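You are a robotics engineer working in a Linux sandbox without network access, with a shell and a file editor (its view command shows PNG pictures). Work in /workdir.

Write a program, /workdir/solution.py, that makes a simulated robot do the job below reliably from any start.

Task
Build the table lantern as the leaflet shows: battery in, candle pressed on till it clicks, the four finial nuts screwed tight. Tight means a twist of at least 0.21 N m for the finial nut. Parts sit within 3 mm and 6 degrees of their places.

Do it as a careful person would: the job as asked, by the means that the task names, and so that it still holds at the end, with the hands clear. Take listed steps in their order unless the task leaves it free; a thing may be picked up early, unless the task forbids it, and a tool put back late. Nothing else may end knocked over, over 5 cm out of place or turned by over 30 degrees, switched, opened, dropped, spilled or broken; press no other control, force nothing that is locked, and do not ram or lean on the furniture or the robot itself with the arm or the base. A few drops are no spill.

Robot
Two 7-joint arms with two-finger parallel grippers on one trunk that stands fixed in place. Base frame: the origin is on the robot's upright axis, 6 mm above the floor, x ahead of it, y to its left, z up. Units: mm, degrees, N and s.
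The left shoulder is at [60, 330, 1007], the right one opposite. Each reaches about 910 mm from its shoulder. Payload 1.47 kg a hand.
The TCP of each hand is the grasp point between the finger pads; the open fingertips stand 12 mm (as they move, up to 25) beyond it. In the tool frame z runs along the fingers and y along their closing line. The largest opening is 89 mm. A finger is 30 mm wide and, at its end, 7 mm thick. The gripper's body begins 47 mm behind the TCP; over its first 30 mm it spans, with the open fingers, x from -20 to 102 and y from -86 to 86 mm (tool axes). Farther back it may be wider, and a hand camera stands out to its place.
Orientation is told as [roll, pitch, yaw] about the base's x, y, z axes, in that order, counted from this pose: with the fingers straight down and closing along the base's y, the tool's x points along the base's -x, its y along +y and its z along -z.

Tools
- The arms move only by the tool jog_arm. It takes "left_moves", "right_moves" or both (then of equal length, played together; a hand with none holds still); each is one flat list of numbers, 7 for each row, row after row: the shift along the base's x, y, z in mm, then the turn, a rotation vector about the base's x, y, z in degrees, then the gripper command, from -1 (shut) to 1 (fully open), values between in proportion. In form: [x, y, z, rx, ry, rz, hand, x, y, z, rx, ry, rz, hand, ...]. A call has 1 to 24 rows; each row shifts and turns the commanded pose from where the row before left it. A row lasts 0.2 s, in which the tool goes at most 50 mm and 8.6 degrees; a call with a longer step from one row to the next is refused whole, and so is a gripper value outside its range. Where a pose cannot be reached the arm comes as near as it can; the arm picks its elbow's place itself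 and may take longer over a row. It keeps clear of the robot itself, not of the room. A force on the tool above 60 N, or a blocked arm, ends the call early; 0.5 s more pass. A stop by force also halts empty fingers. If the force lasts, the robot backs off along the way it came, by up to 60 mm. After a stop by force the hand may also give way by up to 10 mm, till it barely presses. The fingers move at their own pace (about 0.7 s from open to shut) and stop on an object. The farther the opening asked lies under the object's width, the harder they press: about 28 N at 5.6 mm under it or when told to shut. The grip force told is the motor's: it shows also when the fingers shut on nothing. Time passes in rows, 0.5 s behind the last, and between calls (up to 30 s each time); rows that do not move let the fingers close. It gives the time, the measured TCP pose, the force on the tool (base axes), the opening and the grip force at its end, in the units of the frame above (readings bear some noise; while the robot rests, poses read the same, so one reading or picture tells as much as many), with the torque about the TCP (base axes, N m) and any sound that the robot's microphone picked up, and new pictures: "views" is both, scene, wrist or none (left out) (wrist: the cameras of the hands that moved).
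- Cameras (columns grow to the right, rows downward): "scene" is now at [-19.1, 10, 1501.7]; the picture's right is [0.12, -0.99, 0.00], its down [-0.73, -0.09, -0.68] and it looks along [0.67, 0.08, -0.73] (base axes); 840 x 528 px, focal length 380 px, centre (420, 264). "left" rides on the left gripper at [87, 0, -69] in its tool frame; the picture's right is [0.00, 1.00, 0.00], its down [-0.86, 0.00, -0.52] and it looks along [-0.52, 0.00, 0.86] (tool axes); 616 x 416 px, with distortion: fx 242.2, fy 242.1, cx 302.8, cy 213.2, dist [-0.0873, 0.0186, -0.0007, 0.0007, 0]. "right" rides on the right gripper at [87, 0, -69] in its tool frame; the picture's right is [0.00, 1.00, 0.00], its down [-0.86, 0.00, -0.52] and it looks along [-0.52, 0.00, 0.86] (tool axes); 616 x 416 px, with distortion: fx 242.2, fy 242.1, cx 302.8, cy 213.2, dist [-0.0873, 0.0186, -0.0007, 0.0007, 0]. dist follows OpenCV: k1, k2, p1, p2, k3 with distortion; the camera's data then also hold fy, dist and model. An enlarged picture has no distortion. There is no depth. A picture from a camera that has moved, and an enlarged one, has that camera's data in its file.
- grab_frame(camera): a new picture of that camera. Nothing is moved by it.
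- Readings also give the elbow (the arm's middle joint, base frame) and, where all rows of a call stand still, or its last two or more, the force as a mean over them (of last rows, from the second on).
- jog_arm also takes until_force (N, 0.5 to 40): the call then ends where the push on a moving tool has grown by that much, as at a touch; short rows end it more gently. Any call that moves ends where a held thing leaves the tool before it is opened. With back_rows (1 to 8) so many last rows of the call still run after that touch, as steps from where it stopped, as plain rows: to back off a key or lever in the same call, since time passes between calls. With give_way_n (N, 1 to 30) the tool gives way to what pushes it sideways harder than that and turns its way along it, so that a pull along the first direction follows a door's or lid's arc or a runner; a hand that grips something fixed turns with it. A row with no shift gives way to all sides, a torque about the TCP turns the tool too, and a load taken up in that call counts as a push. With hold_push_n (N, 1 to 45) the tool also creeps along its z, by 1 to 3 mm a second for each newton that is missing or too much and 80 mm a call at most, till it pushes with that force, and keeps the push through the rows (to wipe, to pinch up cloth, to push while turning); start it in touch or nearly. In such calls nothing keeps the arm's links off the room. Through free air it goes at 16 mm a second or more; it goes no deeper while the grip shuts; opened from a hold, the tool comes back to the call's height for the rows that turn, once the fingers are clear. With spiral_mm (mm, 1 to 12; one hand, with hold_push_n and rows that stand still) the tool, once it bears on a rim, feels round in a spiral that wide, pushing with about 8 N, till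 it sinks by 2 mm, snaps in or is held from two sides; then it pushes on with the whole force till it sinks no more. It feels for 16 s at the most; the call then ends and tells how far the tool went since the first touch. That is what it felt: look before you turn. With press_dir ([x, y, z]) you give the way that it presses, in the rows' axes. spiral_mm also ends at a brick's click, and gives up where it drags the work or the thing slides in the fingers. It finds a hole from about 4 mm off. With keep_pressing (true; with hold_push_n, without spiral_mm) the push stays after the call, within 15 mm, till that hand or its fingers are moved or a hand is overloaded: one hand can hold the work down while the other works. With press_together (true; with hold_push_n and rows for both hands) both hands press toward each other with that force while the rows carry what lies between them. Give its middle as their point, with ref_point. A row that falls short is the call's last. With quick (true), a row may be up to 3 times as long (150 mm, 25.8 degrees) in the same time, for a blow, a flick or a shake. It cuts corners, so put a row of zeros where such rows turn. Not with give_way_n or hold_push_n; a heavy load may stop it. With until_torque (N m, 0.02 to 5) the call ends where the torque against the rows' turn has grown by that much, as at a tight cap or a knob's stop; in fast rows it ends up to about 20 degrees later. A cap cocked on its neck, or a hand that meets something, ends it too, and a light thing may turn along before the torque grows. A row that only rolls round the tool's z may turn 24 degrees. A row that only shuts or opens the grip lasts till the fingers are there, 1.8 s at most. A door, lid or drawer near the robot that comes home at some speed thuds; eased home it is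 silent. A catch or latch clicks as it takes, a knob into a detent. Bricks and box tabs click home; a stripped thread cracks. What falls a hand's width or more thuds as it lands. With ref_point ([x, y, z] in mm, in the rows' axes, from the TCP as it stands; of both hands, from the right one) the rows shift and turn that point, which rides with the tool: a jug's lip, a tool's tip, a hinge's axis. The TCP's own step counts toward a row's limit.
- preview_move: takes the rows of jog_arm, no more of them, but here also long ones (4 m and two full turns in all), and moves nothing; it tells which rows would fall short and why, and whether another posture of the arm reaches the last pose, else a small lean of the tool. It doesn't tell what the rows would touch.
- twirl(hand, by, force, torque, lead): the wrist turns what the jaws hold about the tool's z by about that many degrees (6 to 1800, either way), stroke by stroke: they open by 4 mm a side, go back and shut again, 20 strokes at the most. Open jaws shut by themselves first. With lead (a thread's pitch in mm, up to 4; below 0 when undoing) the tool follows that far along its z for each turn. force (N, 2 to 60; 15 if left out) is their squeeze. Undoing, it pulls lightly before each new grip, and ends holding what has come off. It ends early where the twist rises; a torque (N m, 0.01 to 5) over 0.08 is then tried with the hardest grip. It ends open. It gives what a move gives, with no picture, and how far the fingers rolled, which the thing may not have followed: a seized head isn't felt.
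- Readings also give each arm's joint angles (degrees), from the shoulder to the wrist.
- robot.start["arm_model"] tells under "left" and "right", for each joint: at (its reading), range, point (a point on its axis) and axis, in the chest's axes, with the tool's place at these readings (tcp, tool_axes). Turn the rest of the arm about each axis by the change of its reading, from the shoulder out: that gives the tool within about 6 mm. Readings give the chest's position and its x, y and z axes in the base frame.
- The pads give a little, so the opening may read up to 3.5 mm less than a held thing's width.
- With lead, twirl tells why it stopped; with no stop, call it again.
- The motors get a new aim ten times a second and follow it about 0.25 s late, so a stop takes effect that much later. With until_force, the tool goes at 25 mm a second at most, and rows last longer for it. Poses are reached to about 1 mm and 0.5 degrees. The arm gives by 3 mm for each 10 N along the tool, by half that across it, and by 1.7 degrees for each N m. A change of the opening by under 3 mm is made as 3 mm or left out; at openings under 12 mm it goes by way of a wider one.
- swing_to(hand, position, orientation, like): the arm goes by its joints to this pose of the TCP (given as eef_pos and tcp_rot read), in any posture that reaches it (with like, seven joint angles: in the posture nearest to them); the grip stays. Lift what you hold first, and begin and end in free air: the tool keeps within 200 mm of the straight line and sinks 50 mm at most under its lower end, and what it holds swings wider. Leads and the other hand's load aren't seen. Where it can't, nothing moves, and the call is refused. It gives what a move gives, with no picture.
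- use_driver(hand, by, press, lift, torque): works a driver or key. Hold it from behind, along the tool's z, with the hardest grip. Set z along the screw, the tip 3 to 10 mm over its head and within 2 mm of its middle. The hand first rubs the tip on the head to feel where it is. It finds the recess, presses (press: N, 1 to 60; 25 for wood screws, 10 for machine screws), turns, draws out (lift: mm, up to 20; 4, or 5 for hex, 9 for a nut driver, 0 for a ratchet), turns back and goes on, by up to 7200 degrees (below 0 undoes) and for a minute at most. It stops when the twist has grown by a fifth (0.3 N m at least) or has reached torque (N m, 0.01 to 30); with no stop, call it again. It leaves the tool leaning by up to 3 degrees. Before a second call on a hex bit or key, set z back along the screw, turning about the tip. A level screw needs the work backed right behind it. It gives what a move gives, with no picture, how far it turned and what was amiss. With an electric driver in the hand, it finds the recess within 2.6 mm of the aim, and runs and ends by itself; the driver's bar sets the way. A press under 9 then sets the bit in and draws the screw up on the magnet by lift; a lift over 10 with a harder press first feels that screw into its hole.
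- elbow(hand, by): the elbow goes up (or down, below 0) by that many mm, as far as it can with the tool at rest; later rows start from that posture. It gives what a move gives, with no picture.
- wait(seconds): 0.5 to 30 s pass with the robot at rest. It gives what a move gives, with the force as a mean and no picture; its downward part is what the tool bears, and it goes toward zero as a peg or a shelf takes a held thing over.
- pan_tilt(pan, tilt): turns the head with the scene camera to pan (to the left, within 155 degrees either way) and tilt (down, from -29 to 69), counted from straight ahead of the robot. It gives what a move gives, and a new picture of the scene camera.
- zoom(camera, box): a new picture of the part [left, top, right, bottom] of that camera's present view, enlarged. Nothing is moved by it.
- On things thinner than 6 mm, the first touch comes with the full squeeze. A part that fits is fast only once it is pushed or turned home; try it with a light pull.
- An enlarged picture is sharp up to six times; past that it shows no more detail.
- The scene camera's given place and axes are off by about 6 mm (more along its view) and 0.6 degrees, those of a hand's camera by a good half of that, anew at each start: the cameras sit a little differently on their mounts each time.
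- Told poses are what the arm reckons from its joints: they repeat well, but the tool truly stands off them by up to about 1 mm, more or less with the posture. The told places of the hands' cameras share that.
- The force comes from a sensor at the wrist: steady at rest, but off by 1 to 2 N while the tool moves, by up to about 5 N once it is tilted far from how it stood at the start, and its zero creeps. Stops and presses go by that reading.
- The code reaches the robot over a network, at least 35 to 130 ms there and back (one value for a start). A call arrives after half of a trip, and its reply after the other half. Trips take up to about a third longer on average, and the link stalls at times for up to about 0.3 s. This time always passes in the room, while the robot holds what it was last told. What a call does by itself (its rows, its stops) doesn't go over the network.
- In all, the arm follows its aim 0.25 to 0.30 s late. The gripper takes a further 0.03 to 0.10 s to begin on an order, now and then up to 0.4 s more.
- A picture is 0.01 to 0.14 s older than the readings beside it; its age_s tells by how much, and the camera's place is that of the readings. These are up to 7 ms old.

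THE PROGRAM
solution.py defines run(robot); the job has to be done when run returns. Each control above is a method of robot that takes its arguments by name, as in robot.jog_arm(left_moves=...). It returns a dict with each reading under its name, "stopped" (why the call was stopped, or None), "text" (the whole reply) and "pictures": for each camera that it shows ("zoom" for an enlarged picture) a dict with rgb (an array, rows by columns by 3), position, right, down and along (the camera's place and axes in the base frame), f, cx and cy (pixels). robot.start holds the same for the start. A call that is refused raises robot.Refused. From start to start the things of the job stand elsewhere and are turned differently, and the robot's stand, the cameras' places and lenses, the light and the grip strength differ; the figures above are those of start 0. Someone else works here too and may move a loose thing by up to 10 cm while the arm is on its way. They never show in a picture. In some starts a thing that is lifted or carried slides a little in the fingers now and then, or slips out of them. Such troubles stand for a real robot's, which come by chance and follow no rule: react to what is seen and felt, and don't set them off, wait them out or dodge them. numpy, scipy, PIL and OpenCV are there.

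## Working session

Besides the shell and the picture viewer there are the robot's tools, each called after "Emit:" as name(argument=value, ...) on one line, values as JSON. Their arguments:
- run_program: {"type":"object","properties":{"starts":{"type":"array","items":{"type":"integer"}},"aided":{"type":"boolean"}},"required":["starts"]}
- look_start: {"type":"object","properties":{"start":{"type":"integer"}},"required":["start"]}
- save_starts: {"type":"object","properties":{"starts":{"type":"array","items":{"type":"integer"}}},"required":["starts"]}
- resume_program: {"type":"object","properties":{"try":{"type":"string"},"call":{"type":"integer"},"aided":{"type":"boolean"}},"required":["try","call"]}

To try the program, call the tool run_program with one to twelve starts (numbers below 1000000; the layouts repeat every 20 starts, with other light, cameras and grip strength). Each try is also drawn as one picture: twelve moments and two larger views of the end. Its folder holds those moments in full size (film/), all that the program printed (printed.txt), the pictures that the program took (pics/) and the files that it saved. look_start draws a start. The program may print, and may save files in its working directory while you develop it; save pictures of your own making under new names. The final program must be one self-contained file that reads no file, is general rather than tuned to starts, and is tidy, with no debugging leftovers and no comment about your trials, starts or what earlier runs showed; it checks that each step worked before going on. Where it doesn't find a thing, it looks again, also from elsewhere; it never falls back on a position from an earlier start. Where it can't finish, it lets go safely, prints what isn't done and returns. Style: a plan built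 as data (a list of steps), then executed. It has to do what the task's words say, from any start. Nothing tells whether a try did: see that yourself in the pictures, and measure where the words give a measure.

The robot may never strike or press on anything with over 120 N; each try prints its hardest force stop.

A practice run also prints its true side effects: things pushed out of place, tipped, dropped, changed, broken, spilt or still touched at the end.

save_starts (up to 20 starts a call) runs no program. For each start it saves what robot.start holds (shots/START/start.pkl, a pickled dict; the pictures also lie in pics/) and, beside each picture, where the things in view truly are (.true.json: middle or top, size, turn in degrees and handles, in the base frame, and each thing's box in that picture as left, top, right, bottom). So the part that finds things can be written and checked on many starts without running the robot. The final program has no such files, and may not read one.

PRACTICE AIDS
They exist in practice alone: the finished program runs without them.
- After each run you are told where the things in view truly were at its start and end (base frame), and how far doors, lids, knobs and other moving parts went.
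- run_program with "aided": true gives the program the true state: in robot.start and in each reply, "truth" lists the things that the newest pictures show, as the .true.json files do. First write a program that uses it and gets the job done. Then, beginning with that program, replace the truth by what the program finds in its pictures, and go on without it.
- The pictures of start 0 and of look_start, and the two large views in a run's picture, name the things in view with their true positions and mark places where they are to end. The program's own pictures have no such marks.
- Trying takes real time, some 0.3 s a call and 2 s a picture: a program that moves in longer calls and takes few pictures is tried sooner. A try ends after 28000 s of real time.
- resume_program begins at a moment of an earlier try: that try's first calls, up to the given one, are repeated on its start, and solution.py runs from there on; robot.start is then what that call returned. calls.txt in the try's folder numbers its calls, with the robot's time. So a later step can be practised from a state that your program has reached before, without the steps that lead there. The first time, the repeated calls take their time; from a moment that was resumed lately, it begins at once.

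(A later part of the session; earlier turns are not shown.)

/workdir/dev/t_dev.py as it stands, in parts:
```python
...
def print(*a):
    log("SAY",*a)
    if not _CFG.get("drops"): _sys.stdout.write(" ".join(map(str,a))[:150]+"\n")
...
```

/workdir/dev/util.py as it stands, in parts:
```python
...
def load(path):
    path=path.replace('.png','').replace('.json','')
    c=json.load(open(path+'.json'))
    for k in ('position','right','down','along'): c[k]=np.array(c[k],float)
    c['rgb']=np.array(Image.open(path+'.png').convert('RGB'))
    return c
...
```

Emit:
run_program(starts=[56,57,58,59,60,61,62,63,64,65])

```text
start 56: the program ran to its end; ended at 2111 s after 1178 calls; force stops 0; side effects: none; picture: runs/068_start56/film.png
truly, at the start (base frame, mm): lantern base middle [818.0, 124.0, 835.0], turned -70.0 degrees; lantern battery middle [748.0, 396.0, 761.0], turned -82.0 degrees; grooved post middle [601.0, 330.0, 821.0], turned -82.0 degrees; skirt board middle [614.0, -118.0, 769.0], turned -88.0 degrees; lattice panel middle [618.0, -242.0, 800.0], turned -88.0 degrees; grooved post middle [610.0, 265.0, 821.0], turned -82.0 degrees; skirt board middle [664.0, -116.0, 769.0], turned -88.0 degrees; lattice panel middle [668.0, -240.0, 800.0], turned -88.0 degrees; grooved post middle [536.0, 320.0, 821.0], turned -82.0 degrees; skirt board middle [714.0, -115.0, 769.0], turned -88.0 degrees; lattice panel middle [718.0, -239.0, 800.0], turned -88.0 degrees; grooved post middle [546.0, 256.0, 821.0], turned -82.0 degrees; skirt board middle [764.0, -113.0, 769.0], turned -88.0 degrees; lattice panel middle [768.0, -237.0, 800.0], turned -88.0 degrees; top frame middle [566.0, 434.0, 764.0], turned -82.0 degrees; lantern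 roof middle [711.0, 479.0, 773.0], turned -82.0 degrees
truly, at the end (base frame, mm): lantern base middle [605.0, 16.0, 835.0], turned -89.0 degrees; lantern battery middle [605.0, 16.0, 781.0], turned -90.0 degrees; grooved post middle [552.0, 68.0, 837.0], turned -90.0 degrees; skirt board middle [657.0, 17.0, 789.0], turned 91.0 degrees; lattice panel middle [657.0, 18.0, 856.0], turned -89.0 degrees; grooved post middle [554.0, -36.0, 837.0], turned -90.0 degrees; skirt board middle [605.0, 69.0, 789.0], turned -179.0 degrees; lattice panel middle [605.0, 68.0, 856.0], turned -179.0 degrees; grooved post middle [656.0, 69.0, 837.0], turned -90.0 degrees; skirt board middle [606.0, -35.0, 789.0], turned -179.0 degrees; lattice panel middle [607.0, -35.0, 856.0], turned -179.0 degrees; grooved post middle [658.0, -35.0, 837.0], turned -90.0 degrees; skirt board middle [553.0, 16.0, 789.0], turned -89.0 degrees; lattice panel middle [553.0, 16.0, 856.0], turned -89.0 degrees; top frame middle [606.0, 16.0, 912.0], turned -89.0 degrees; lantern roof middle [606.0, 16.0, 931.0], turned -119.0 degrees
finial nut 1 tight: the fingers did not close on the finial nut
The lantern is built.

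start 57: the program ran to its end; ended at 2059 s after 1152 calls; force stops 0; side effects: none; picture: runs/068_start57/film.png
truly, at the start (base frame, mm): lantern base middle [826.0, -8.0, 829.0], turned -84.0 degrees; lantern battery middle [770.0, 271.0, 756.0], turned -89.0 degrees; grooved post middle [615.0, 223.0, 815.0], turned -89.0 degrees; skirt board middle [575.0, -228.0, 763.0], turned -87.0 degrees; lattice panel middle [582.0, -351.0, 795.0], turned -87.0 degrees; grooved post middle [617.0, 158.0, 815.0], turned -89.0 degrees; skirt board middle [625.0, -225.0, 763.0], turned -87.0 degrees; lattice panel middle [632.0, -348.0, 795.0], turned -87.0 degrees; grooved post middle [550.0, 222.0, 815.0], turned -89.0 degrees; skirt board middle [675.0, -221.0, 763.0], turned -87.0 degrees; lattice panel middle [682.0, -345.0, 795.0], turned -87.0 degrees; grooved post middle [552.0, 157.0, 815.0], turned -89.0 degrees; skirt board middle [725.0, -218.0, 763.0], turned -87.0 degrees; lattice panel middle [732.0, -342.0, 795.0], turned -87.0 degrees; top frame middle [593.0, 331.0, 758.0], turned -89.0 degrees; lantern roof middle [743.0, 358.0, 767.0], turned -89.0 degrees
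truly, at the end (base frame, mm): lantern base middle [562.0, 1.0, 829.0], turned -87.0 degrees; lantern battery middle [562.0, 1.0, 776.0], turned -87.0 degrees; grooved post middle [508.0, 50.0, 831.0], turned -86.0 degrees; skirt board middle [614.0, 4.0, 783.0], turned -88.0 degrees; lattice panel middle [614.0, 4.0, 851.0], turned 93.0 degrees; grooved post middle [513.0, -54.0, 831.0], turned -87.0 degrees; skirt board middle [559.0, 53.0, 783.0], turned -177.0 degrees; lattice panel middle [560.0, 53.0, 851.0], turned 3.0 degrees; grooved post middle [612.0, 56.0, 831.0], turned -88.0 degrees; skirt board middle [565.0, -51.0, 783.0], turned -177.0 degrees; lattice panel middle [565.0, -51.0, 851.0], turned 3.0 degrees; grooved post middle [617.0, -48.0, 831.0], turned -87.0 degrees; skirt board middle [510.0, -2.0, 783.0], turned -87.0 degrees; lattice panel middle [511.0, -2.0, 851.0], turned 93.0 degrees; top frame middle [563.0, 1.0, 906.0], turned -87.0 degrees; lantern roof middle [562.0, 0.0, 925.0], turned -117.0 degrees
The lantern is built.

start 58: the program ran to its end; ended at 1966 s after 1086 calls; force stops 0; side effects: none; picture: runs/068_start58/film.png
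truly, at the start (base frame, mm): lantern base middle [758.0, 74.0, 839.0], turned -80.0 degrees; lantern battery middle [762.0, 416.0, 765.0], turned -90.0 degrees; grooved post middle [607.0, 373.0, 825.0], turned -90.0 degrees; skirt board middle [597.0, -177.0, 773.0], turned -78.0 degrees; lattice panel middle [622.0, -299.0, 804.0], turned -78.0 degrees; grooved post middle [606.0, 308.0, 825.0], turned -90.0 degrees; skirt board middle [646.0, -167.0, 773.0], turned -78.0 degrees; lattice panel middle [671.0, -288.0, 804.0], turned -78.0 degrees; grooved post middle [542.0, 373.0, 825.0], turned -90.0 degrees; skirt board middle [695.0, -157.0, 773.0], turned -78.0 degrees; lattice panel middle [720.0, -278.0, 804.0], turned -78.0 degrees; grooved post middle [541.0, 308.0, 825.0], turned -90.0 degrees; skirt board middle [743.0, -146.0, 773.0], turned -78.0 degrees; lattice panel middle [769.0, -268.0, 804.0], turned -78.0 degrees; top frame middle [587.0, 481.0, 768.0], turned -90.0 degrees; lantern roof middle [738.0, 504.0, 777.0], turned -90.0 degrees
truly, at the end (base frame, mm): lantern base middle [583.0, 31.0, 839.0], turned -89.0 degrees; lantern battery middle [583.0, 31.0, 785.0], turned -90.0 degrees; grooved post middle [531.0, 83.0, 841.0], turned -89.0 degrees; grooved post middle [532.0, -21.0, 841.0], turned -90.0 degrees; grooved post middle [634.0, 84.0, 841.0], turned -90.0 degrees; skirt board middle [583.0, -21.0, 793.0], turned -180.0 degrees; lattice panel middle [583.0, -20.0, 860.0], turned 1.0 degrees; grooved post middle [636.0, -20.0, 841.0], turned -90.0 degrees; skirt board middle [531.0, 31.0, 793.0], turned 91.0 degrees; lattice panel middle [531.0, 31.0, 860.0], turned 91.0 degrees; top frame middle [582.0, 31.0, 916.0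], turned -90.0 degrees; lantern roof middle [583.0, 31.0, 935.0], turned -119.0 degrees; electric candle middle [583.0, 31.0, 814.0], turned -90.0 degrees; finial nut middle [530.0, 83.0, 935.0], turned -141.0 degrees; finial nut middle [635.0, -20.0, 935.0], turned -131.0 degrees; finial nut middle [531.0, -21.0, 935.0], turned -130.0 degrees
finial nut 2 tight: the fingers did not close on the finial nut
The lantern is built.

start 59: the program ran to its end; ended at 2798 s after 1695 calls; force stops 1, the hardest at 63 N; side effects: lantern base on the floor; lantern skirt0 on the floor; lantern panel0 on the floor; lantern skirt1 on the floor; lantern panel1 on the floor; lantern finial1 on the floor; picture: runs/068_start59/film.png
truly, at the start (base frame, mm): lantern base middle [745.0, 62.0, 825.0], turned -101.0 degrees; lantern battery middle [745.0, 362.0, 751.0], turned -92.0 degrees; grooved post middle [588.0, 323.0, 811.0], turned -92.0 degrees; skirt board middle [607.0, -171.0, 759.0], turned -98.0 degrees; lattice panel middle [590.0, -294.0, 790.0], turned -98.0 degrees; grooved post middle [585.0, 258.0, 811.0], turned -92.0 degrees; skirt board middle [656.0, -178.0, 759.0], turned -98.0 degrees; lattice panel middle [639.0, -300.0, 790.0], turned -98.0 degrees; grooved post middle [523.0, 326.0, 811.0], turned -92.0 degrees; skirt board middle [706.0, -184.0, 759.0], turned -98.0 degrees; lattice panel middle [689.0, -307.0, 790.0], turned -98.0 degrees; grooved post middle [520.0, 261.0, 811.0], turned -92.0 degrees; skirt board middle [755.0, -191.0, 759.0], turned -98.0 degrees; lattice panel middle [738.0, -314.0, 790.0], turned -98.0 degrees; top frame middle [572.0, 432.0, 754.0], turned -92.0 degrees; lantern roof middle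 [723.0, 450.0, 763.0], turned -92.0 degrees
truly, at the end (base frame, mm): lantern base middle [440.0, 68.0, 63.0], turned -88.0 degrees; lantern battery middle [388.0, 65.0, 64.0], turned -89.0 degrees; grooved post middle [442.0, 120.0, 115.0], turned -88.0 degrees; skirt board middle [393.0, 66.0, 12.0], turned 92.0 degrees; lattice panel middle [460.0, 69.0, 9.0], turned -88.0 degrees; grooved post middle [446.0, 16.0, 115.0], turned -88.0 degrees; skirt board middle [393.0, 118.0, 64.0], turned -179.0 degrees; lattice panel middle [460.0, 121.0, 61.0], turned 1.0 degrees; grooved post middle [438.0, 120.0, 10.0], turned -88.0 degrees; skirt board middle [397.0, 13.0, 64.0], turned 3.0 degrees; lattice panel middle [464.0, 16.0, 61.0], turned 14.0 degrees; grooved post middle [442.0, 15.0, 10.0], turned -88.0 degrees; skirt board middle [397.0, 65.0, 116.0], turned 92.0 degrees; lattice panel middle [464.0, 68.0, 113.0], turned -88.0 degrees; top frame middle [517.0, 71.0, 60.0], turned -88.0 degrees; lantern roof middle [723.0, 450.0, 763.0], turned -92.0 degrees
battery in: the battery has slipped out of the fingers
battery in: the battery lies the other way round
finial nut 2 tight: the finial nut has slipped out of the fingers
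finial nut 4 tight: the finial nut is not on its seat
finial nut 4 tight: the finial nut does not come away freely
finial nut 4 tight: the finial nut does not come away freely
finial nut 4 tight: the finial nut does not come away freely
finial nut 4 tight: the finial nut does not come away freely
finial nut 4 tight: the finial nut does not come away freely
finial nut 4 tight: the lantern was not found
finial nut 4 tight: the lantern was not found
finial nut 4 tight: the lantern was not found
finial nut 4 tight: the lantern was not found
finial nut 4 tight: the lantern was not found
finial nut 4 tight: the lantern was not found
Not done: finial nut 4 tight; roof; hands clear

start 60: the program ran to its end; ended at 1981 s after 1109 calls; force stops 0; side effects: none; picture: runs/068_start60/film.png
truly, at the start (base frame, mm): lantern base middle [764.0, 26.0, 828.0], turned -81.0 degrees; lantern battery middle [758.0, 348.0, 754.0], turned -75.0 degrees; grooved post middle [620.0, 265.0, 814.0], turned -75.0 degrees; skirt board middle [600.0, -175.0, 762.0], turned -80.0 degrees; lattice panel middle [621.0, -297.0, 793.0], turned -80.0 degrees; grooved post middle [637.0, 203.0, 814.0], turned -75.0 degrees; skirt board middle [649.0, -167.0, 762.0], turned -80.0 degrees; lattice panel middle [670.0, -289.0, 793.0], turned -80.0 degrees; grooved post middle [557.0, 249.0, 814.0], turned -75.0 degrees; skirt board middle [698.0, -158.0, 762.0], turned -80.0 degrees; lattice panel middle [719.0, -280.0, 793.0], turned -80.0 degrees; grooved post middle [574.0, 186.0, 814.0], turned -75.0 degrees; skirt board middle [748.0, -150.0, 762.0], turned -80.0 degrees; lattice panel middle [769.0, -272.0, 793.0], turned -80.0 degrees; top frame middle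 [573.0, 365.0, 757.0], turned -75.0 degrees; lantern roof middle [712.0, 426.0, 766.0], turned -75.0 degrees
truly, at the end (base frame, mm): lantern base middle [578.0, 26.0, 828.0], turned -88.0 degrees; lantern battery middle [578.0, 26.0, 775.0], turned -88.0 degrees; grooved post middle [524.0, 76.0, 830.0], turned -88.0 degrees; skirt board middle [630.0, 28.0, 782.0], turned 92.0 degrees; lattice panel middle [630.0, 28.0, 849.0], turned 92.0 degrees; grooved post middle [528.0, -27.0, 830.0], turned -88.0 degrees; skirt board middle [577.0, 78.0, 782.0], turned -177.0 degrees; lattice panel middle [576.0, 78.0, 849.0], turned 2.0 degrees; grooved post middle [628.0, 80.0, 830.0], turned -87.0 degrees; skirt board middle [580.0, -26.0, 782.0], turned -178.0 degrees; lattice panel middle [581.0, -26.0, 849.0], turned 2.0 degrees; grooved post middle [633.0, -24.0, 830.0], turned -88.0 degrees; skirt board middle [526.0, 24.0, 782.0], turned 92.0 degrees; lattice panel middle [527.0, 24.0, 849.0], turned 92.0 degrees; top frame middle [578.0, 26.0, 905.0], turned -88.0 degrees; lantern roof middle [579.0, 26.0, 924.0], turned -118.0 degrees
The lantern is built.

start 61: the program ran to its end; ended at 2024 s after 1150 calls; force stops 0; side effects: none; picture: runs/068_start61/film.png
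truly, at the start (base frame, mm): lantern base middle [793.0, 24.0, 842.0], turned -98.0 degrees; lantern battery middle [772.0, 327.0, 769.0], turned -91.0 degrees; grooved post middle [617.0, 284.0, 828.0], turned -91.0 degrees; skirt board middle [593.0, -259.0, 776.0], turned -85.0 degrees; lattice panel middle [605.0, -382.0, 808.0], turned -85.0 degrees; grooved post middle [615.0, 219.0, 828.0], turned -91.0 degrees; skirt board middle [643.0, -254.0, 776.0], turned -85.0 degrees; lattice panel middle [654.0, -378.0, 808.0], turned -85.0 degrees; grooved post middle [552.0, 285.0, 828.0], turned -91.0 degrees; skirt board middle [693.0, -250.0, 776.0], turned -85.0 degrees; lattice panel middle [704.0, -373.0, 808.0], turned -85.0 degrees; grooved post middle [550.0, 220.0, 828.0], turned -91.0 degrees; skirt board middle [743.0, -245.0, 776.0], turned -85.0 degrees; lattice panel middle [754.0, -368.0, 808.0], turned -85.0 degrees; top frame middle [599.0, 393.0, 771.0], turned -91.0 degrees; lantern roof middle [749.0, 414.0, 780.0], turned -91.0 degrees
truly, at the end (base frame, mm): lantern base middle [579.0, 10.0, 842.0], turned -91.0 degrees; grooved post middle [527.0, 63.0, 844.0], turned -91.0 degrees; grooved post middle [526.0, -41.0, 844.0], turned -91.0 degrees; grooved post middle [631.0, 62.0, 844.0], turned -92.0 degrees; skirt board middle [579.0, -42.0, 796.0], turned 180.0 degrees; lattice panel middle [579.0, -42.0, 864.0], turned 0.0 degrees; grooved post middle [631.0, -42.0, 844.0], turned -91.0 degrees; skirt board middle [527.0, 11.0, 796.0], turned -91.0 degrees; lattice panel middle [526.0, 10.0, 864.0], turned 89.0 degrees; top frame middle [579.0, 9.0, 919.0], turned -91.0 degrees; lantern roof middle [579.0, 9.0, 938.0], turned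 -121.0 degrees; finial nut middle [632.0, 62.0, 939.0], turned -129.0 degrees; finial nut middle [631.0, -42.0, 939.0], turned -131.0 degrees; finial nut middle [528.0, 63.0, 939.0], turned -136.0 degrees; finial nut middle [527.0, -41.0, 939.0], turned -130.0 degrees; lantern parts board middle [662.0, 313.0, 768.0], turned -91.0 degrees
lattice panel 3: the lattice panel does not go in
The lantern is built.

start 62: the program ran to its end; ended at 2053 s after 1157 calls; force stops 0; side effects: none; picture: runs/068_start62/film.png
truly, at the start (base frame, mm): lantern base middle [770.0, 110.0, 836.0], turned -91.0 degrees; lantern battery middle [770.0, 401.0, 762.0], turned -89.0 degrees; grooved post middle [615.0, 354.0, 822.0], turned -89.0 degrees; skirt board middle [590.0, -206.0, 770.0], turned -75.0 degrees; lattice panel middle [623.0, -326.0, 801.0], turned -75.0 degrees; grooved post middle [616.0, 289.0, 822.0], turned -89.0 degrees; skirt board middle [638.0, -193.0, 770.0], turned -75.0 degrees; lattice panel middle [671.0, -313.0, 801.0], turned -75.0 degrees; grooved post middle [550.0, 354.0, 822.0], turned -89.0 degrees; skirt board middle [687.0, -180.0, 770.0], turned -75.0 degrees; lattice panel middle [719.0, -300.0, 801.0], turned -75.0 degrees; grooved post middle [551.0, 289.0, 822.0], turned -89.0 degrees; skirt board middle [735.0, -167.0, 770.0], turned -75.0 degrees; lattice panel middle [767.0, -287.0, 801.0], turned -75.0 degrees; top frame middle [594.0, 462.0, 765.0], turned -89.0 degrees; lantern roof middle [744.0, 488.0, 774.0], turned -89.0 degrees
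truly, at the end (base frame, mm): lantern base middle [575.0, 29.0, 836.0], turned -86.0 degrees; grooved post middle [519.0, 77.0, 838.0], turned -84.0 degrees; grooved post middle [526.0, -27.0, 838.0], turned -86.0 degrees; grooved post middle [624.0, 84.0, 838.0], turned -86.0 degrees; skirt board middle [579.0, -23.0, 790.0], turned 3.0 degrees; lattice panel middle [579.0, -23.0, 857.0], turned 4.0 degrees; grooved post middle [630.0, -20.0, 838.0], turned -86.0 degrees; skirt board middle [523.0, 26.0, 790.0], turned 93.0 degrees; lattice panel middle [523.0, 26.0, 857.0], turned 93.0 degrees; top frame middle [574.0, 29.0, 913.0], turned -86.0 degrees; lantern roof middle [575.0, 28.0, 932.0], turned -116.0 degrees; finial nut middle [623.0, 84.0, 932.0], turned -127.0 degrees; finial nut middle [630.0, -20.0, 932.0], turned -124.0 degrees; finial nut middle [519.0, 77.0, 932.0], turned -130.0 degrees; finial nut middle [526.0, -26.0, 932.0], turned -128.0 degrees; lantern parts board middle [660.0, 385.0, 762.0], turned -89.0 degrees
The lantern is built.

start 63: the program ran to its end; ended at 2290 s after 1365 calls; force stops 0; side effects: none; picture: runs/068_start63/film.png
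truly, at the start (base frame, mm): lantern base middle [770.0, 25.0, 825.0], turned -89.0 degrees; lantern battery middle [783.0, 339.0, 751.0], turned -98.0 degrees; grooved post middle [623.0, 317.0, 811.0], turned -98.0 degrees; skirt board middle [580.0, -232.0, 759.0], turned -82.0 degrees; lattice panel middle [598.0, -354.0, 790.0], turned -82.0 degrees; grooved post middle [614.0, 252.0, 811.0], turned -98.0 degrees; skirt board middle [629.0, -224.0, 759.0], turned -82.0 degrees; lattice panel middle [647.0, -347.0, 790.0], turned -82.0 degrees; grooved post middle [559.0, 326.0, 811.0], turned -98.0 degrees; skirt board middle [679.0, -217.0, 759.0], turned -82.0 degrees; lattice panel middle [697.0, -340.0, 790.0], turned -82.0 degrees; grooved post middle [550.0, 262.0, 811.0], turned -98.0 degrees; skirt board middle [728.0, -210.0, 759.0], turned -82.0 degrees; lattice panel middle [746.0, -332.0, 790.0], turned -82.0 degrees; top frame middle [619.0, 426.0, 754.0], turned -98.0 degrees; lantern roof middle [771.0, 428.0, 763.0], turned -98.0 degrees
truly, at the end (base frame, mm): lantern base middle [582.0, 16.0, 825.0], turned -88.0 degrees; lantern battery middle [582.0, 17.0, 772.0], turned 3.0 degrees; grooved post middle [529.0, 66.0, 827.0], turned -90.0 degrees; skirt board middle [634.0, 18.0, 779.0], turned -88.0 degrees; lattice panel middle [634.0, 18.0, 846.0], turned 92.0 degrees; grooved post middle [532.0, -37.0, 827.0], turned -88.0 degrees; skirt board middle [580.0, 68.0, 779.0], turned -178.0 degrees; lattice panel middle [581.0, 69.0, 846.0], turned 2.0 degrees; grooved post middle [632.0, 70.0, 827.0], turned -88.0 degrees; skirt board middle [584.0, -35.0, 779.0], turned -178.0 degrees; lattice panel middle [584.0, -35.0, 846.0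], turned 2.0 degrees; grooved post middle [636.0, -33.0, 827.0], turned -88.0 degrees; skirt board middle [530.0, 15.0, 779.0], turned -88.0 degrees; lattice panel middle [530.0, 15.0, 846.0], turned 92.0 degrees; top frame middle [582.0, 17.0, 902.0], turned -88.0 degrees; lantern roof middle [583.0, 16.0, 921.0], turned -148.0 degrees
lattice panel 4: the lattice panel has slipped out of the fingers
The lantern is built.

start 64: the program ran to its end; ended at 2171 s after 1198 calls; force stops 0; side effects: none; picture: runs/068_start64/film.png
truly, at the start (base frame, mm): lantern base middle [761.0, 54.0, 836.0], turned -77.0 degrees; lantern battery middle [776.0, 360.0, 763.0], turned -85.0 degrees; grooved post middle [625.0, 302.0, 822.0], turned -85.0 degrees; skirt board middle [592.0, -154.0, 770.0], turned -95.0 degrees; lattice panel middle [581.0, -278.0, 802.0], turned -95.0 degrees; grooved post middle [631.0, 237.0, 822.0], turned -85.0 degrees; skirt board middle [642.0, -159.0, 770.0], turned -95.0 degrees; lattice panel middle [631.0, -282.0, 802.0], turned -95.0 degrees; grooved post middle [561.0, 296.0, 822.0], turned -85.0 degrees; skirt board middle [692.0, -163.0, 770.0], turned -95.0 degrees; lattice panel middle [681.0, -286.0, 802.0], turned -95.0 degrees; grooved post middle [566.0, 231.0, 822.0], turned -85.0 degrees; skirt board middle [741.0, -167.0, 770.0], turned -95.0 degrees; lattice panel middle [731.0, -291.0, 802.0], turned -95.0 degrees; top frame middle [596.0, 408.0, 765.0], turned -85.0 degrees; lantern roof middle [743.0, 445.0, 774.0], turned -85.0 degrees
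truly, at the end (base frame, mm): lantern base middle [579.0, 20.0, 836.0], turned -89.0 degrees; grooved post middle [525.0, 71.0, 838.0], turned -89.0 degrees; grooved post middle [528.0, -33.0, 838.0], turned -89.0 degrees; lattice panel middle [527.0, 19.0, 858.0], turned -88.0 degrees; grooved post middle [630.0, 74.0, 838.0], turned -90.0 degrees; skirt board middle [580.0, -32.0, 790.0], turned -178.0 degrees; grooved post middle [632.0, -30.0, 838.0], turned -90.0 degrees; skirt board middle [526.0, 19.0, 790.0], turned 92.0 degrees; lattice panel middle [581.0, -32.0, 858.0], turned -178.0 degrees; top frame middle [579.0, 20.0, 913.0], turned -89.0 degrees; lantern roof middle [579.0, 20.0, 932.0], turned -119.0 degrees; finial nut middle [630.0, 74.0, 933.0], turned -128.0 degrees; finial nut middle [632.0, -30.0, 933.0], turned -130.0 degrees; finial nut middle [526.0, 71.0, 933.0], turned -131.0 degrees; finial nut middle [528.0, -33.0, 933.0], turned -132.0 degrees; lantern parts board middle [668.0, 336.0, 762.0], turned -85.0 degrees
lattice panel 2: the lattice panel has slipped out of the fingers
The lantern is built.

start 65: the program ran to its end; ended at 2149 s after 1253 calls; force stops 0; side effects: none; picture: runs/068_start65/film.png
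truly, at the start (base frame, mm): lantern base middle [789.0, 111.0, 840.0], turned -82.0 degrees; lantern battery middle [758.0, 409.0, 766.0], turned -82.0 degrees; grooved post middle [611.0, 343.0, 826.0], turned -82.0 degrees; skirt board middle [611.0, -146.0, 774.0], turned -94.0 degrees; lattice panel middle [602.0, -270.0, 805.0], turned -94.0 degrees; grooved post middle [620.0, 279.0, 826.0], turned -82.0 degrees; skirt board middle [661.0, -150.0, 774.0], turned -94.0 degrees; lattice panel middle [652.0, -274.0, 805.0], turned -94.0 degrees; grooved post middle [547.0, 334.0, 826.0], turned -82.0 degrees; skirt board middle [711.0, -154.0, 774.0], turned -94.0 degrees; lattice panel middle [702.0, -277.0, 805.0], turned -94.0 degrees; grooved post middle [556.0, 269.0, 826.0], turned -82.0 degrees; skirt board middle [761.0, -157.0, 774.0], turned -94.0 degrees; lattice panel middle [752.0, -281.0, 805.0], turned -94.0 degrees; top frame middle [576.0, 447.0, 769.0], turned -82.0 degrees; lantern roof middle [722.0, 492.0, 778.0], turned -82.0 degrees
truly, at the end (base frame, mm): lantern base middle [588.0, 34.0, 840.0], turned -91.0 degrees; lantern battery middle [587.0, 34.0, 787.0], turned -91.0 degrees; grooved post middle [537.0, 86.0, 842.0], turned -91.0 degrees; skirt board middle [639.0, 33.0, 794.0], turned -91.0 degrees; grooved post middle [535.0, -17.0, 842.0], turned -91.0 degrees; skirt board middle [588.0, 85.0, 794.0], turned 179.0 degrees; lattice panel middle [588.0, 86.0, 861.0], turned 179.0 degrees; grooved post middle [641.0, 85.0, 842.0], turned -92.0 degrees; skirt board middle [586.0, -18.0, 794.0], turned 179.0 degrees; lattice panel middle [587.0, -18.0, 861.0], turned 179.0 degrees; grooved post middle [639.0, -19.0,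 842.0], turned -90.0 degrees; skirt board middle [535.0, 35.0, 794.0], turned 89.0 degrees; lattice panel middle [536.0, 35.0, 861.0], turned -91.0 degrees; top frame middle [588.0, 34.0, 917.0], turned -91.0 degrees; lantern roof middle [588.0, 34.0, 936.0], turned -121.0 degrees; electric candle middle [588.0, 34.0, 815.0], turned -91.0 degrees
The lantern is built.
```

```bash
cat /tmp/b37.txt; cd /workdir; ls runs/068_start59; ls runs/068_start59/pics | wc -l; ls runs/068_start59/pics | tail -4; grep -n twirl runs/068_start59/calls.txt | cut -c1-200; cat dev/cl.sh; cat dev/pp.py
```

```text
shove 226.925303998642 15
124.26594877243042 202 MB
calls.txt
film
film.png
pics
printed.txt
solution.py
1308
994_zoom.json
994_zoom.png
995_zoom.json
995_zoom.png
923:923 1267.0 s twirl
924:924 1335.3 s twirl
925:925 1355.7 s twirl
1078:1078 1592.0 s twirl
1079:1079 1660.4 s twirl
1080:1080 1679.7 s twirl
1175:1175 1832.0 s twirl
1176:1176 1906.8 s twirl
1300:1300 2096.6 s twirl
1301:1301 2164.1 s twirl
1302:1302 2183.4 s twirl
#!/bin/bash
# cl.sh RUN FROMCALL TOCALL [width]
awk -v a=$2 -v b=$3 -F'[][]' '$2+0>=a && $2+0<=b' $(ls -d /workdir/runs/$1*)/log.txt | sed 's/  */ /g; s/\[ /[/g; s/jog_a //; s/ t [0-9.]* / /' | cut -c1-${4:-200}
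"""pp.py RUN n n n ...: a sheet of the program's own pictures -> /tmp/m.png"""
import sys,glob,cv2,numpy as np,json
d=glob.glob('/workdir/runs/'+sys.argv[1]+'*')[0]; ims=[]
for n in sys.argv[2:]:
    f=glob.glob(d+'/pics/%03d_*.png'%int(n))[0]; im=cv2.resize(cv2.imread(f),(430,290)); im=(255*(im/255.)**.7).astype(np.uint8)
    cv2.putText(im,n,(5,18),0,.6,(0,255,0),2); ims.append(im)
while len(ims)%3: ims.append(0*ims[0])
cv2.imwrite('/tmp/m.png',np.concatenate([np.concatenate(ims[i:i+3],1) for i in range(0,len(ims),3)],0))
```

View /workdir/runs/068_start59/film.png

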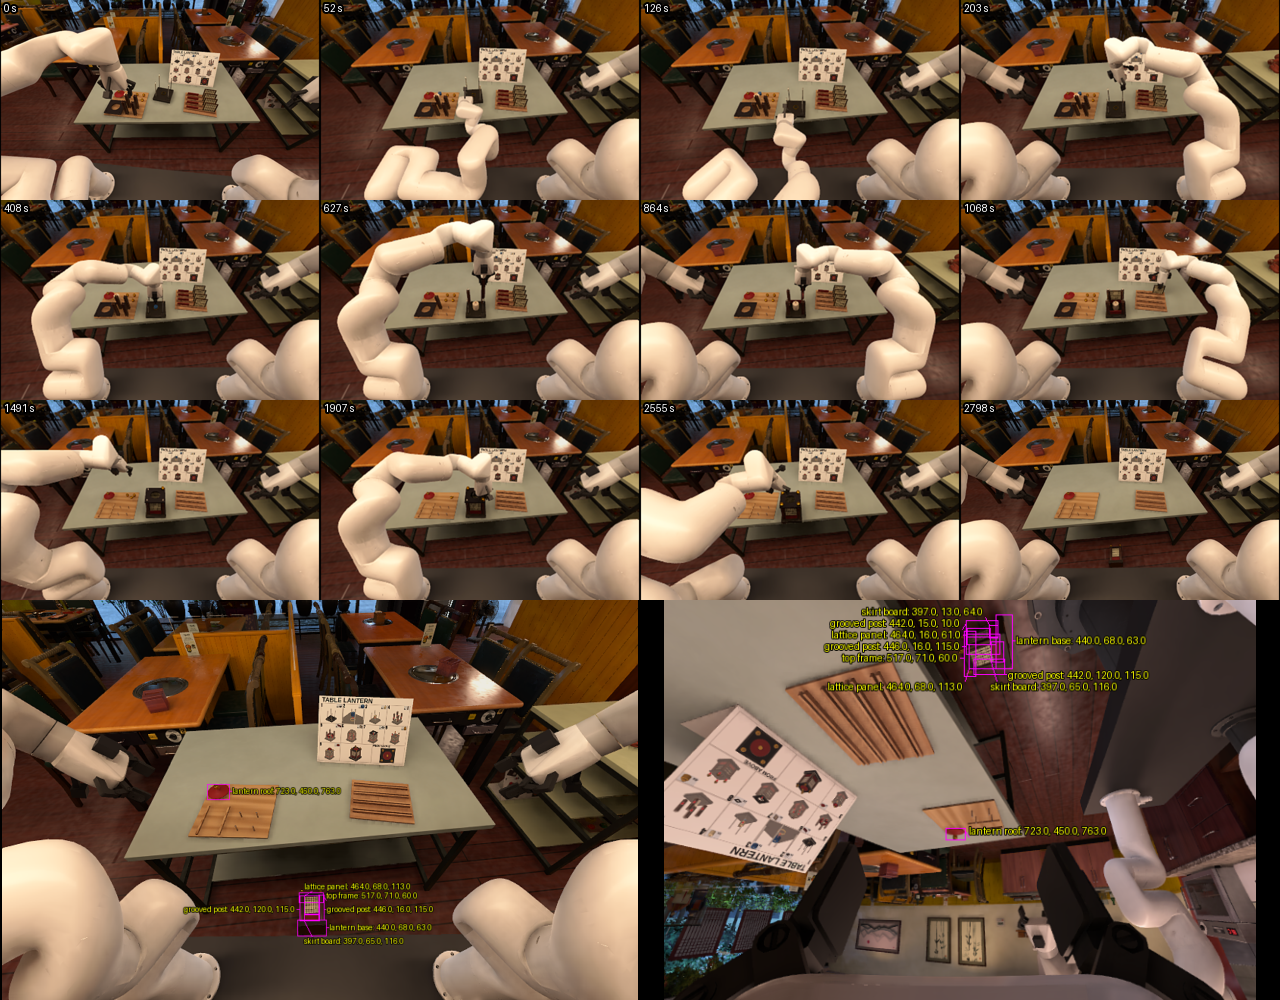

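```bash
cd /workdir; sed -n 1300,1700p runs/068_start59/calls.txt | awk '{printf "%s%s ", $1, substr($4,1,1)}' | cut -c1-2600; echo; python3 - <<'E'
import json,glob,os
for n in range(1300,1420):
    for f in glob.glob('/workdir/runs/068_start59/pics/%d_*.json'%n):
        j=json.load(open(f)); print(n,[round(v) for v in j['position']],round(j['f']),end=' | ')
E
```

```text
1300t 1301t 1302t 1303j 1304j 1305j 1306j 1307j 1308j 1309w 1310z 1311z 1312z 1313w 1314z 1315z 1316z 1317j 1318j 1319j 1320w 1321z 1322z 1323z 1324w 1325z 1326z 1327z 1328j 1329j 1330j 1331w 1332z 1333z 1334z 1335w 1336z 1337z 1338z 1339j 1340j 1341j 1342w 1343z 1344z 1345z 1346j 1347j 1348j 1349j 1350j 1351j 1352j 1353j 1354w 1355z 1356z 1357z 1358w 1359z 1360z 1361z 1362j 1363w 1364z 1365z 1366z 1367w 1368z 1369z 1370z 1371j 1372w 1373z 1374z 1375z 1376j 1377j 1378j 1379s 1380j 1381w 1382z 1383z 1384z 1385w 1386z 1387z 1388z 1389w 1390z 1391z 1392z 1393w 1394z 1395z 1396z 1397j 1398j 1399w 1400z 1401j 1402w 1403z 1404w 1405z 1406z 1407z 1408j 1409j 1410j 1411w 1412z 1413z 1414z 1415j 1416j 1417j 1418j 1419j 1420j 1421j 1422j 1423j 1424j 1425j 1426s 1427j 1428w 1429z 1430z 1431z 1432w 1433z 1434z 1435z 1436w 1437z 1438z 1439z 1440w 1441z 1442z 1443z 1444j 1445j 1446w 1447z 1448j 1449w 1450z 1451w 1452z 1453z 1454z 1455j 1456j 1457j 1458w 1459z 1460z 1461z 1462j 1463j 1464j 1465j 1466j 1467j 1468j 1469j 1470j 1471j 1472s 1473j 1474w 1475z 1476z 1477z 1478w 1479z 1480z 1481z 1482w 1483z 1484z 1485z 1486w 1487z 1488z 1489z 1490j 1491j 1492w 1493z 1494j 1495w 1496z 1497w 1498z 1499z 1500z 1501j 1502j 1503j 1504w 1505z 1506z 1507z 1508j 1509j 1510j 1511j 1512j 1513j 1514j 1515j 1516j 1517j 1518j 1519j 1520s 1521j 1522w 1523z 1524z 1525z 1526w 1527z 1528z 1529z 1530w 1531z 1532z 1533z 1534w 1535z 1536z 1537z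 1538j 1539j 1540w 1541z 1542j 1543w 1544z 1545w 1546z 1547z 1548z 1549j 1550j 1551j 1552w 1553z 1554z 1555z 1556j 1557j 1558j 1559j 1560j 1561j 1562j 1563j 1564j 1565j 1566j 1567j 1568s 1569j 1570w 1571z 1572z 1573z 1574w 1575z 1576z 1577z 1578w 1579z 1580z 1581z 1582w 1583z 1584z 1585z 1586w 1587z 1588z 1589z 1590w 1591z 1592z 1593z 1594j 1595j 1596w 1597z 1598j 1599w 1600z 1601w 1602z 1603z 1604z 1605j 1606j 1607j 1608w 1609z 1610z 1611z 1612j 1613j 1614j 1615j 1616j 1617j 1618j 1619j 1620j 1621j 1622s 1623j 1624w 1625z 1626z 1627z 1628w 1629z 1630z 1631z 1632w 1633z 1634z 1635z 1636w 1637z 1638z 1639z 1640w 1641z 1642z 1643z 1644w 1645z 1646z 1647z 1648w 1649z 1650z 1651z 1652w 1653z 1654z 1655z 1656w 1657z 1658z 1659z 1660w 1661z 1662z 1663z 1664w 1665z 1666z 1667z 1668w 1669z 1670z 1671z 1672w 1673z 1674z 1675z 1676w 1677z 1678z 1679z 1680w 1681z 1682z 1683z 1684w 1685z 1686z 1687z 1688w 1689z 1690z 1691z 1692w 1693z 1694z 1695z 

1300 [371, -534, 1108] 870 | 1303 [606, -26, 1052] 631 | 1304 [-19, 0, 1500] 1929 | 1305 [371, -534, 1108] 1436 | 1308 [731, 197, 942] 1392 | 1309 [-19, 0, 1500] 1929 | 1310 [371, -534, 1108] 1442 | 1317 [413, 460, 874] 773 | 1318 [-19, 0, 1500] 1929 | 1319 [371, -534, 1108] 1423 | 1328 [558, 442, 907] 1291 | 1329 [-19, 0, 1500] 1929 | 1330 [371, -534, 1108] 1423 | 1341 [596, 53, 1050] 555 | 1342 [-19, 0, 1500] 1929 | 1343 [371, -534, 1108] 1422 | 1346 [597, 52, 1028] 626 | 1347 [-19, 0, 1500] 1929 | 1348 [371, -534, 1108] 1424 | 1357 [596, 53, 1054] 611 | 1358 [-19, 0, 1500] 1929 | 1359 [371, -534, 1108] 1429 | 1363 [596, 52, 1053] 615 | 1364 [-19, 0, 1500] 1929 | 1365 [371, -534, 1108] 1428 | 1379 [604, 113, 1005] 243 | 1380 [-19, 0, 1500] 1557 | 1381 [371, -534, 1108] 870 | 1383 [604, 113, 1005] 242 | 1384 [-19, 0, 1500] 1342 | 1385 [371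, -534, 1108] 752 | 1390 [605, 95, 1006] 252 | 1391 [-19, 0, 1500] 1558 | 1392 [371, -534, 1108] 870 | 1394 [605, 95, 1006] 241 | 1395 [-19, 0, 1500] 1343 | 1396 [371, -534, 1108] 752 | 1401 [603, 78, 1006] 241 | 1402 [-19, 0, 1500] 1557 | 1403 [371, -534, 1108] 870 | 1405 [603, 78, 1006] 241 | 1406 [-19, 0, 1500] 1342 | 1407 [371, -534, 1108] 752 | 1412 [598, 61, 1005] 241 | 1413 [-19, 0, 1500] 1558 | 1414 [371, -534, 1108] 870 | 
```

```bash
cd /workdir; python3 - <<'E'
import glob,os,re
d='/workdir/runs/068_start59'
z=[int(l.split()[0]) for l in open(d+'/calls.txt') if l.split()[-1]=='zoom']
p=sorted(int(os.path.basename(f).split('_')[0]) for f in glob.glob(d+'/pics/*_zoom.png'))
m=dict(zip(z,p)); print(len(z),len(p))
sel=[1310,1311,1312,1343,1344,1345,1359,1360,1361,1373,1374,1375,1382,1412,1429,1475,1523,1571]
os.system('python3 dev/pp.py 068_start59 '+' '.join(str(m[c]) for c in sel)); print({c:m[c] for c in sel})
E
```

```text
650 650
{1310: 1379, 1311: 1380, 1312: 1381, 1343: 1412, 1344: 1413, 1345: 1414, 1359: 1428, 1360: 1429, 1361: 1430, 1373: 1442, 1374: 1443, 1375: 1444, 1382: 1451, 1412: 1482, 1429: 1499, 1475: 1545, 1523: 1594, 1571: 1643}
```

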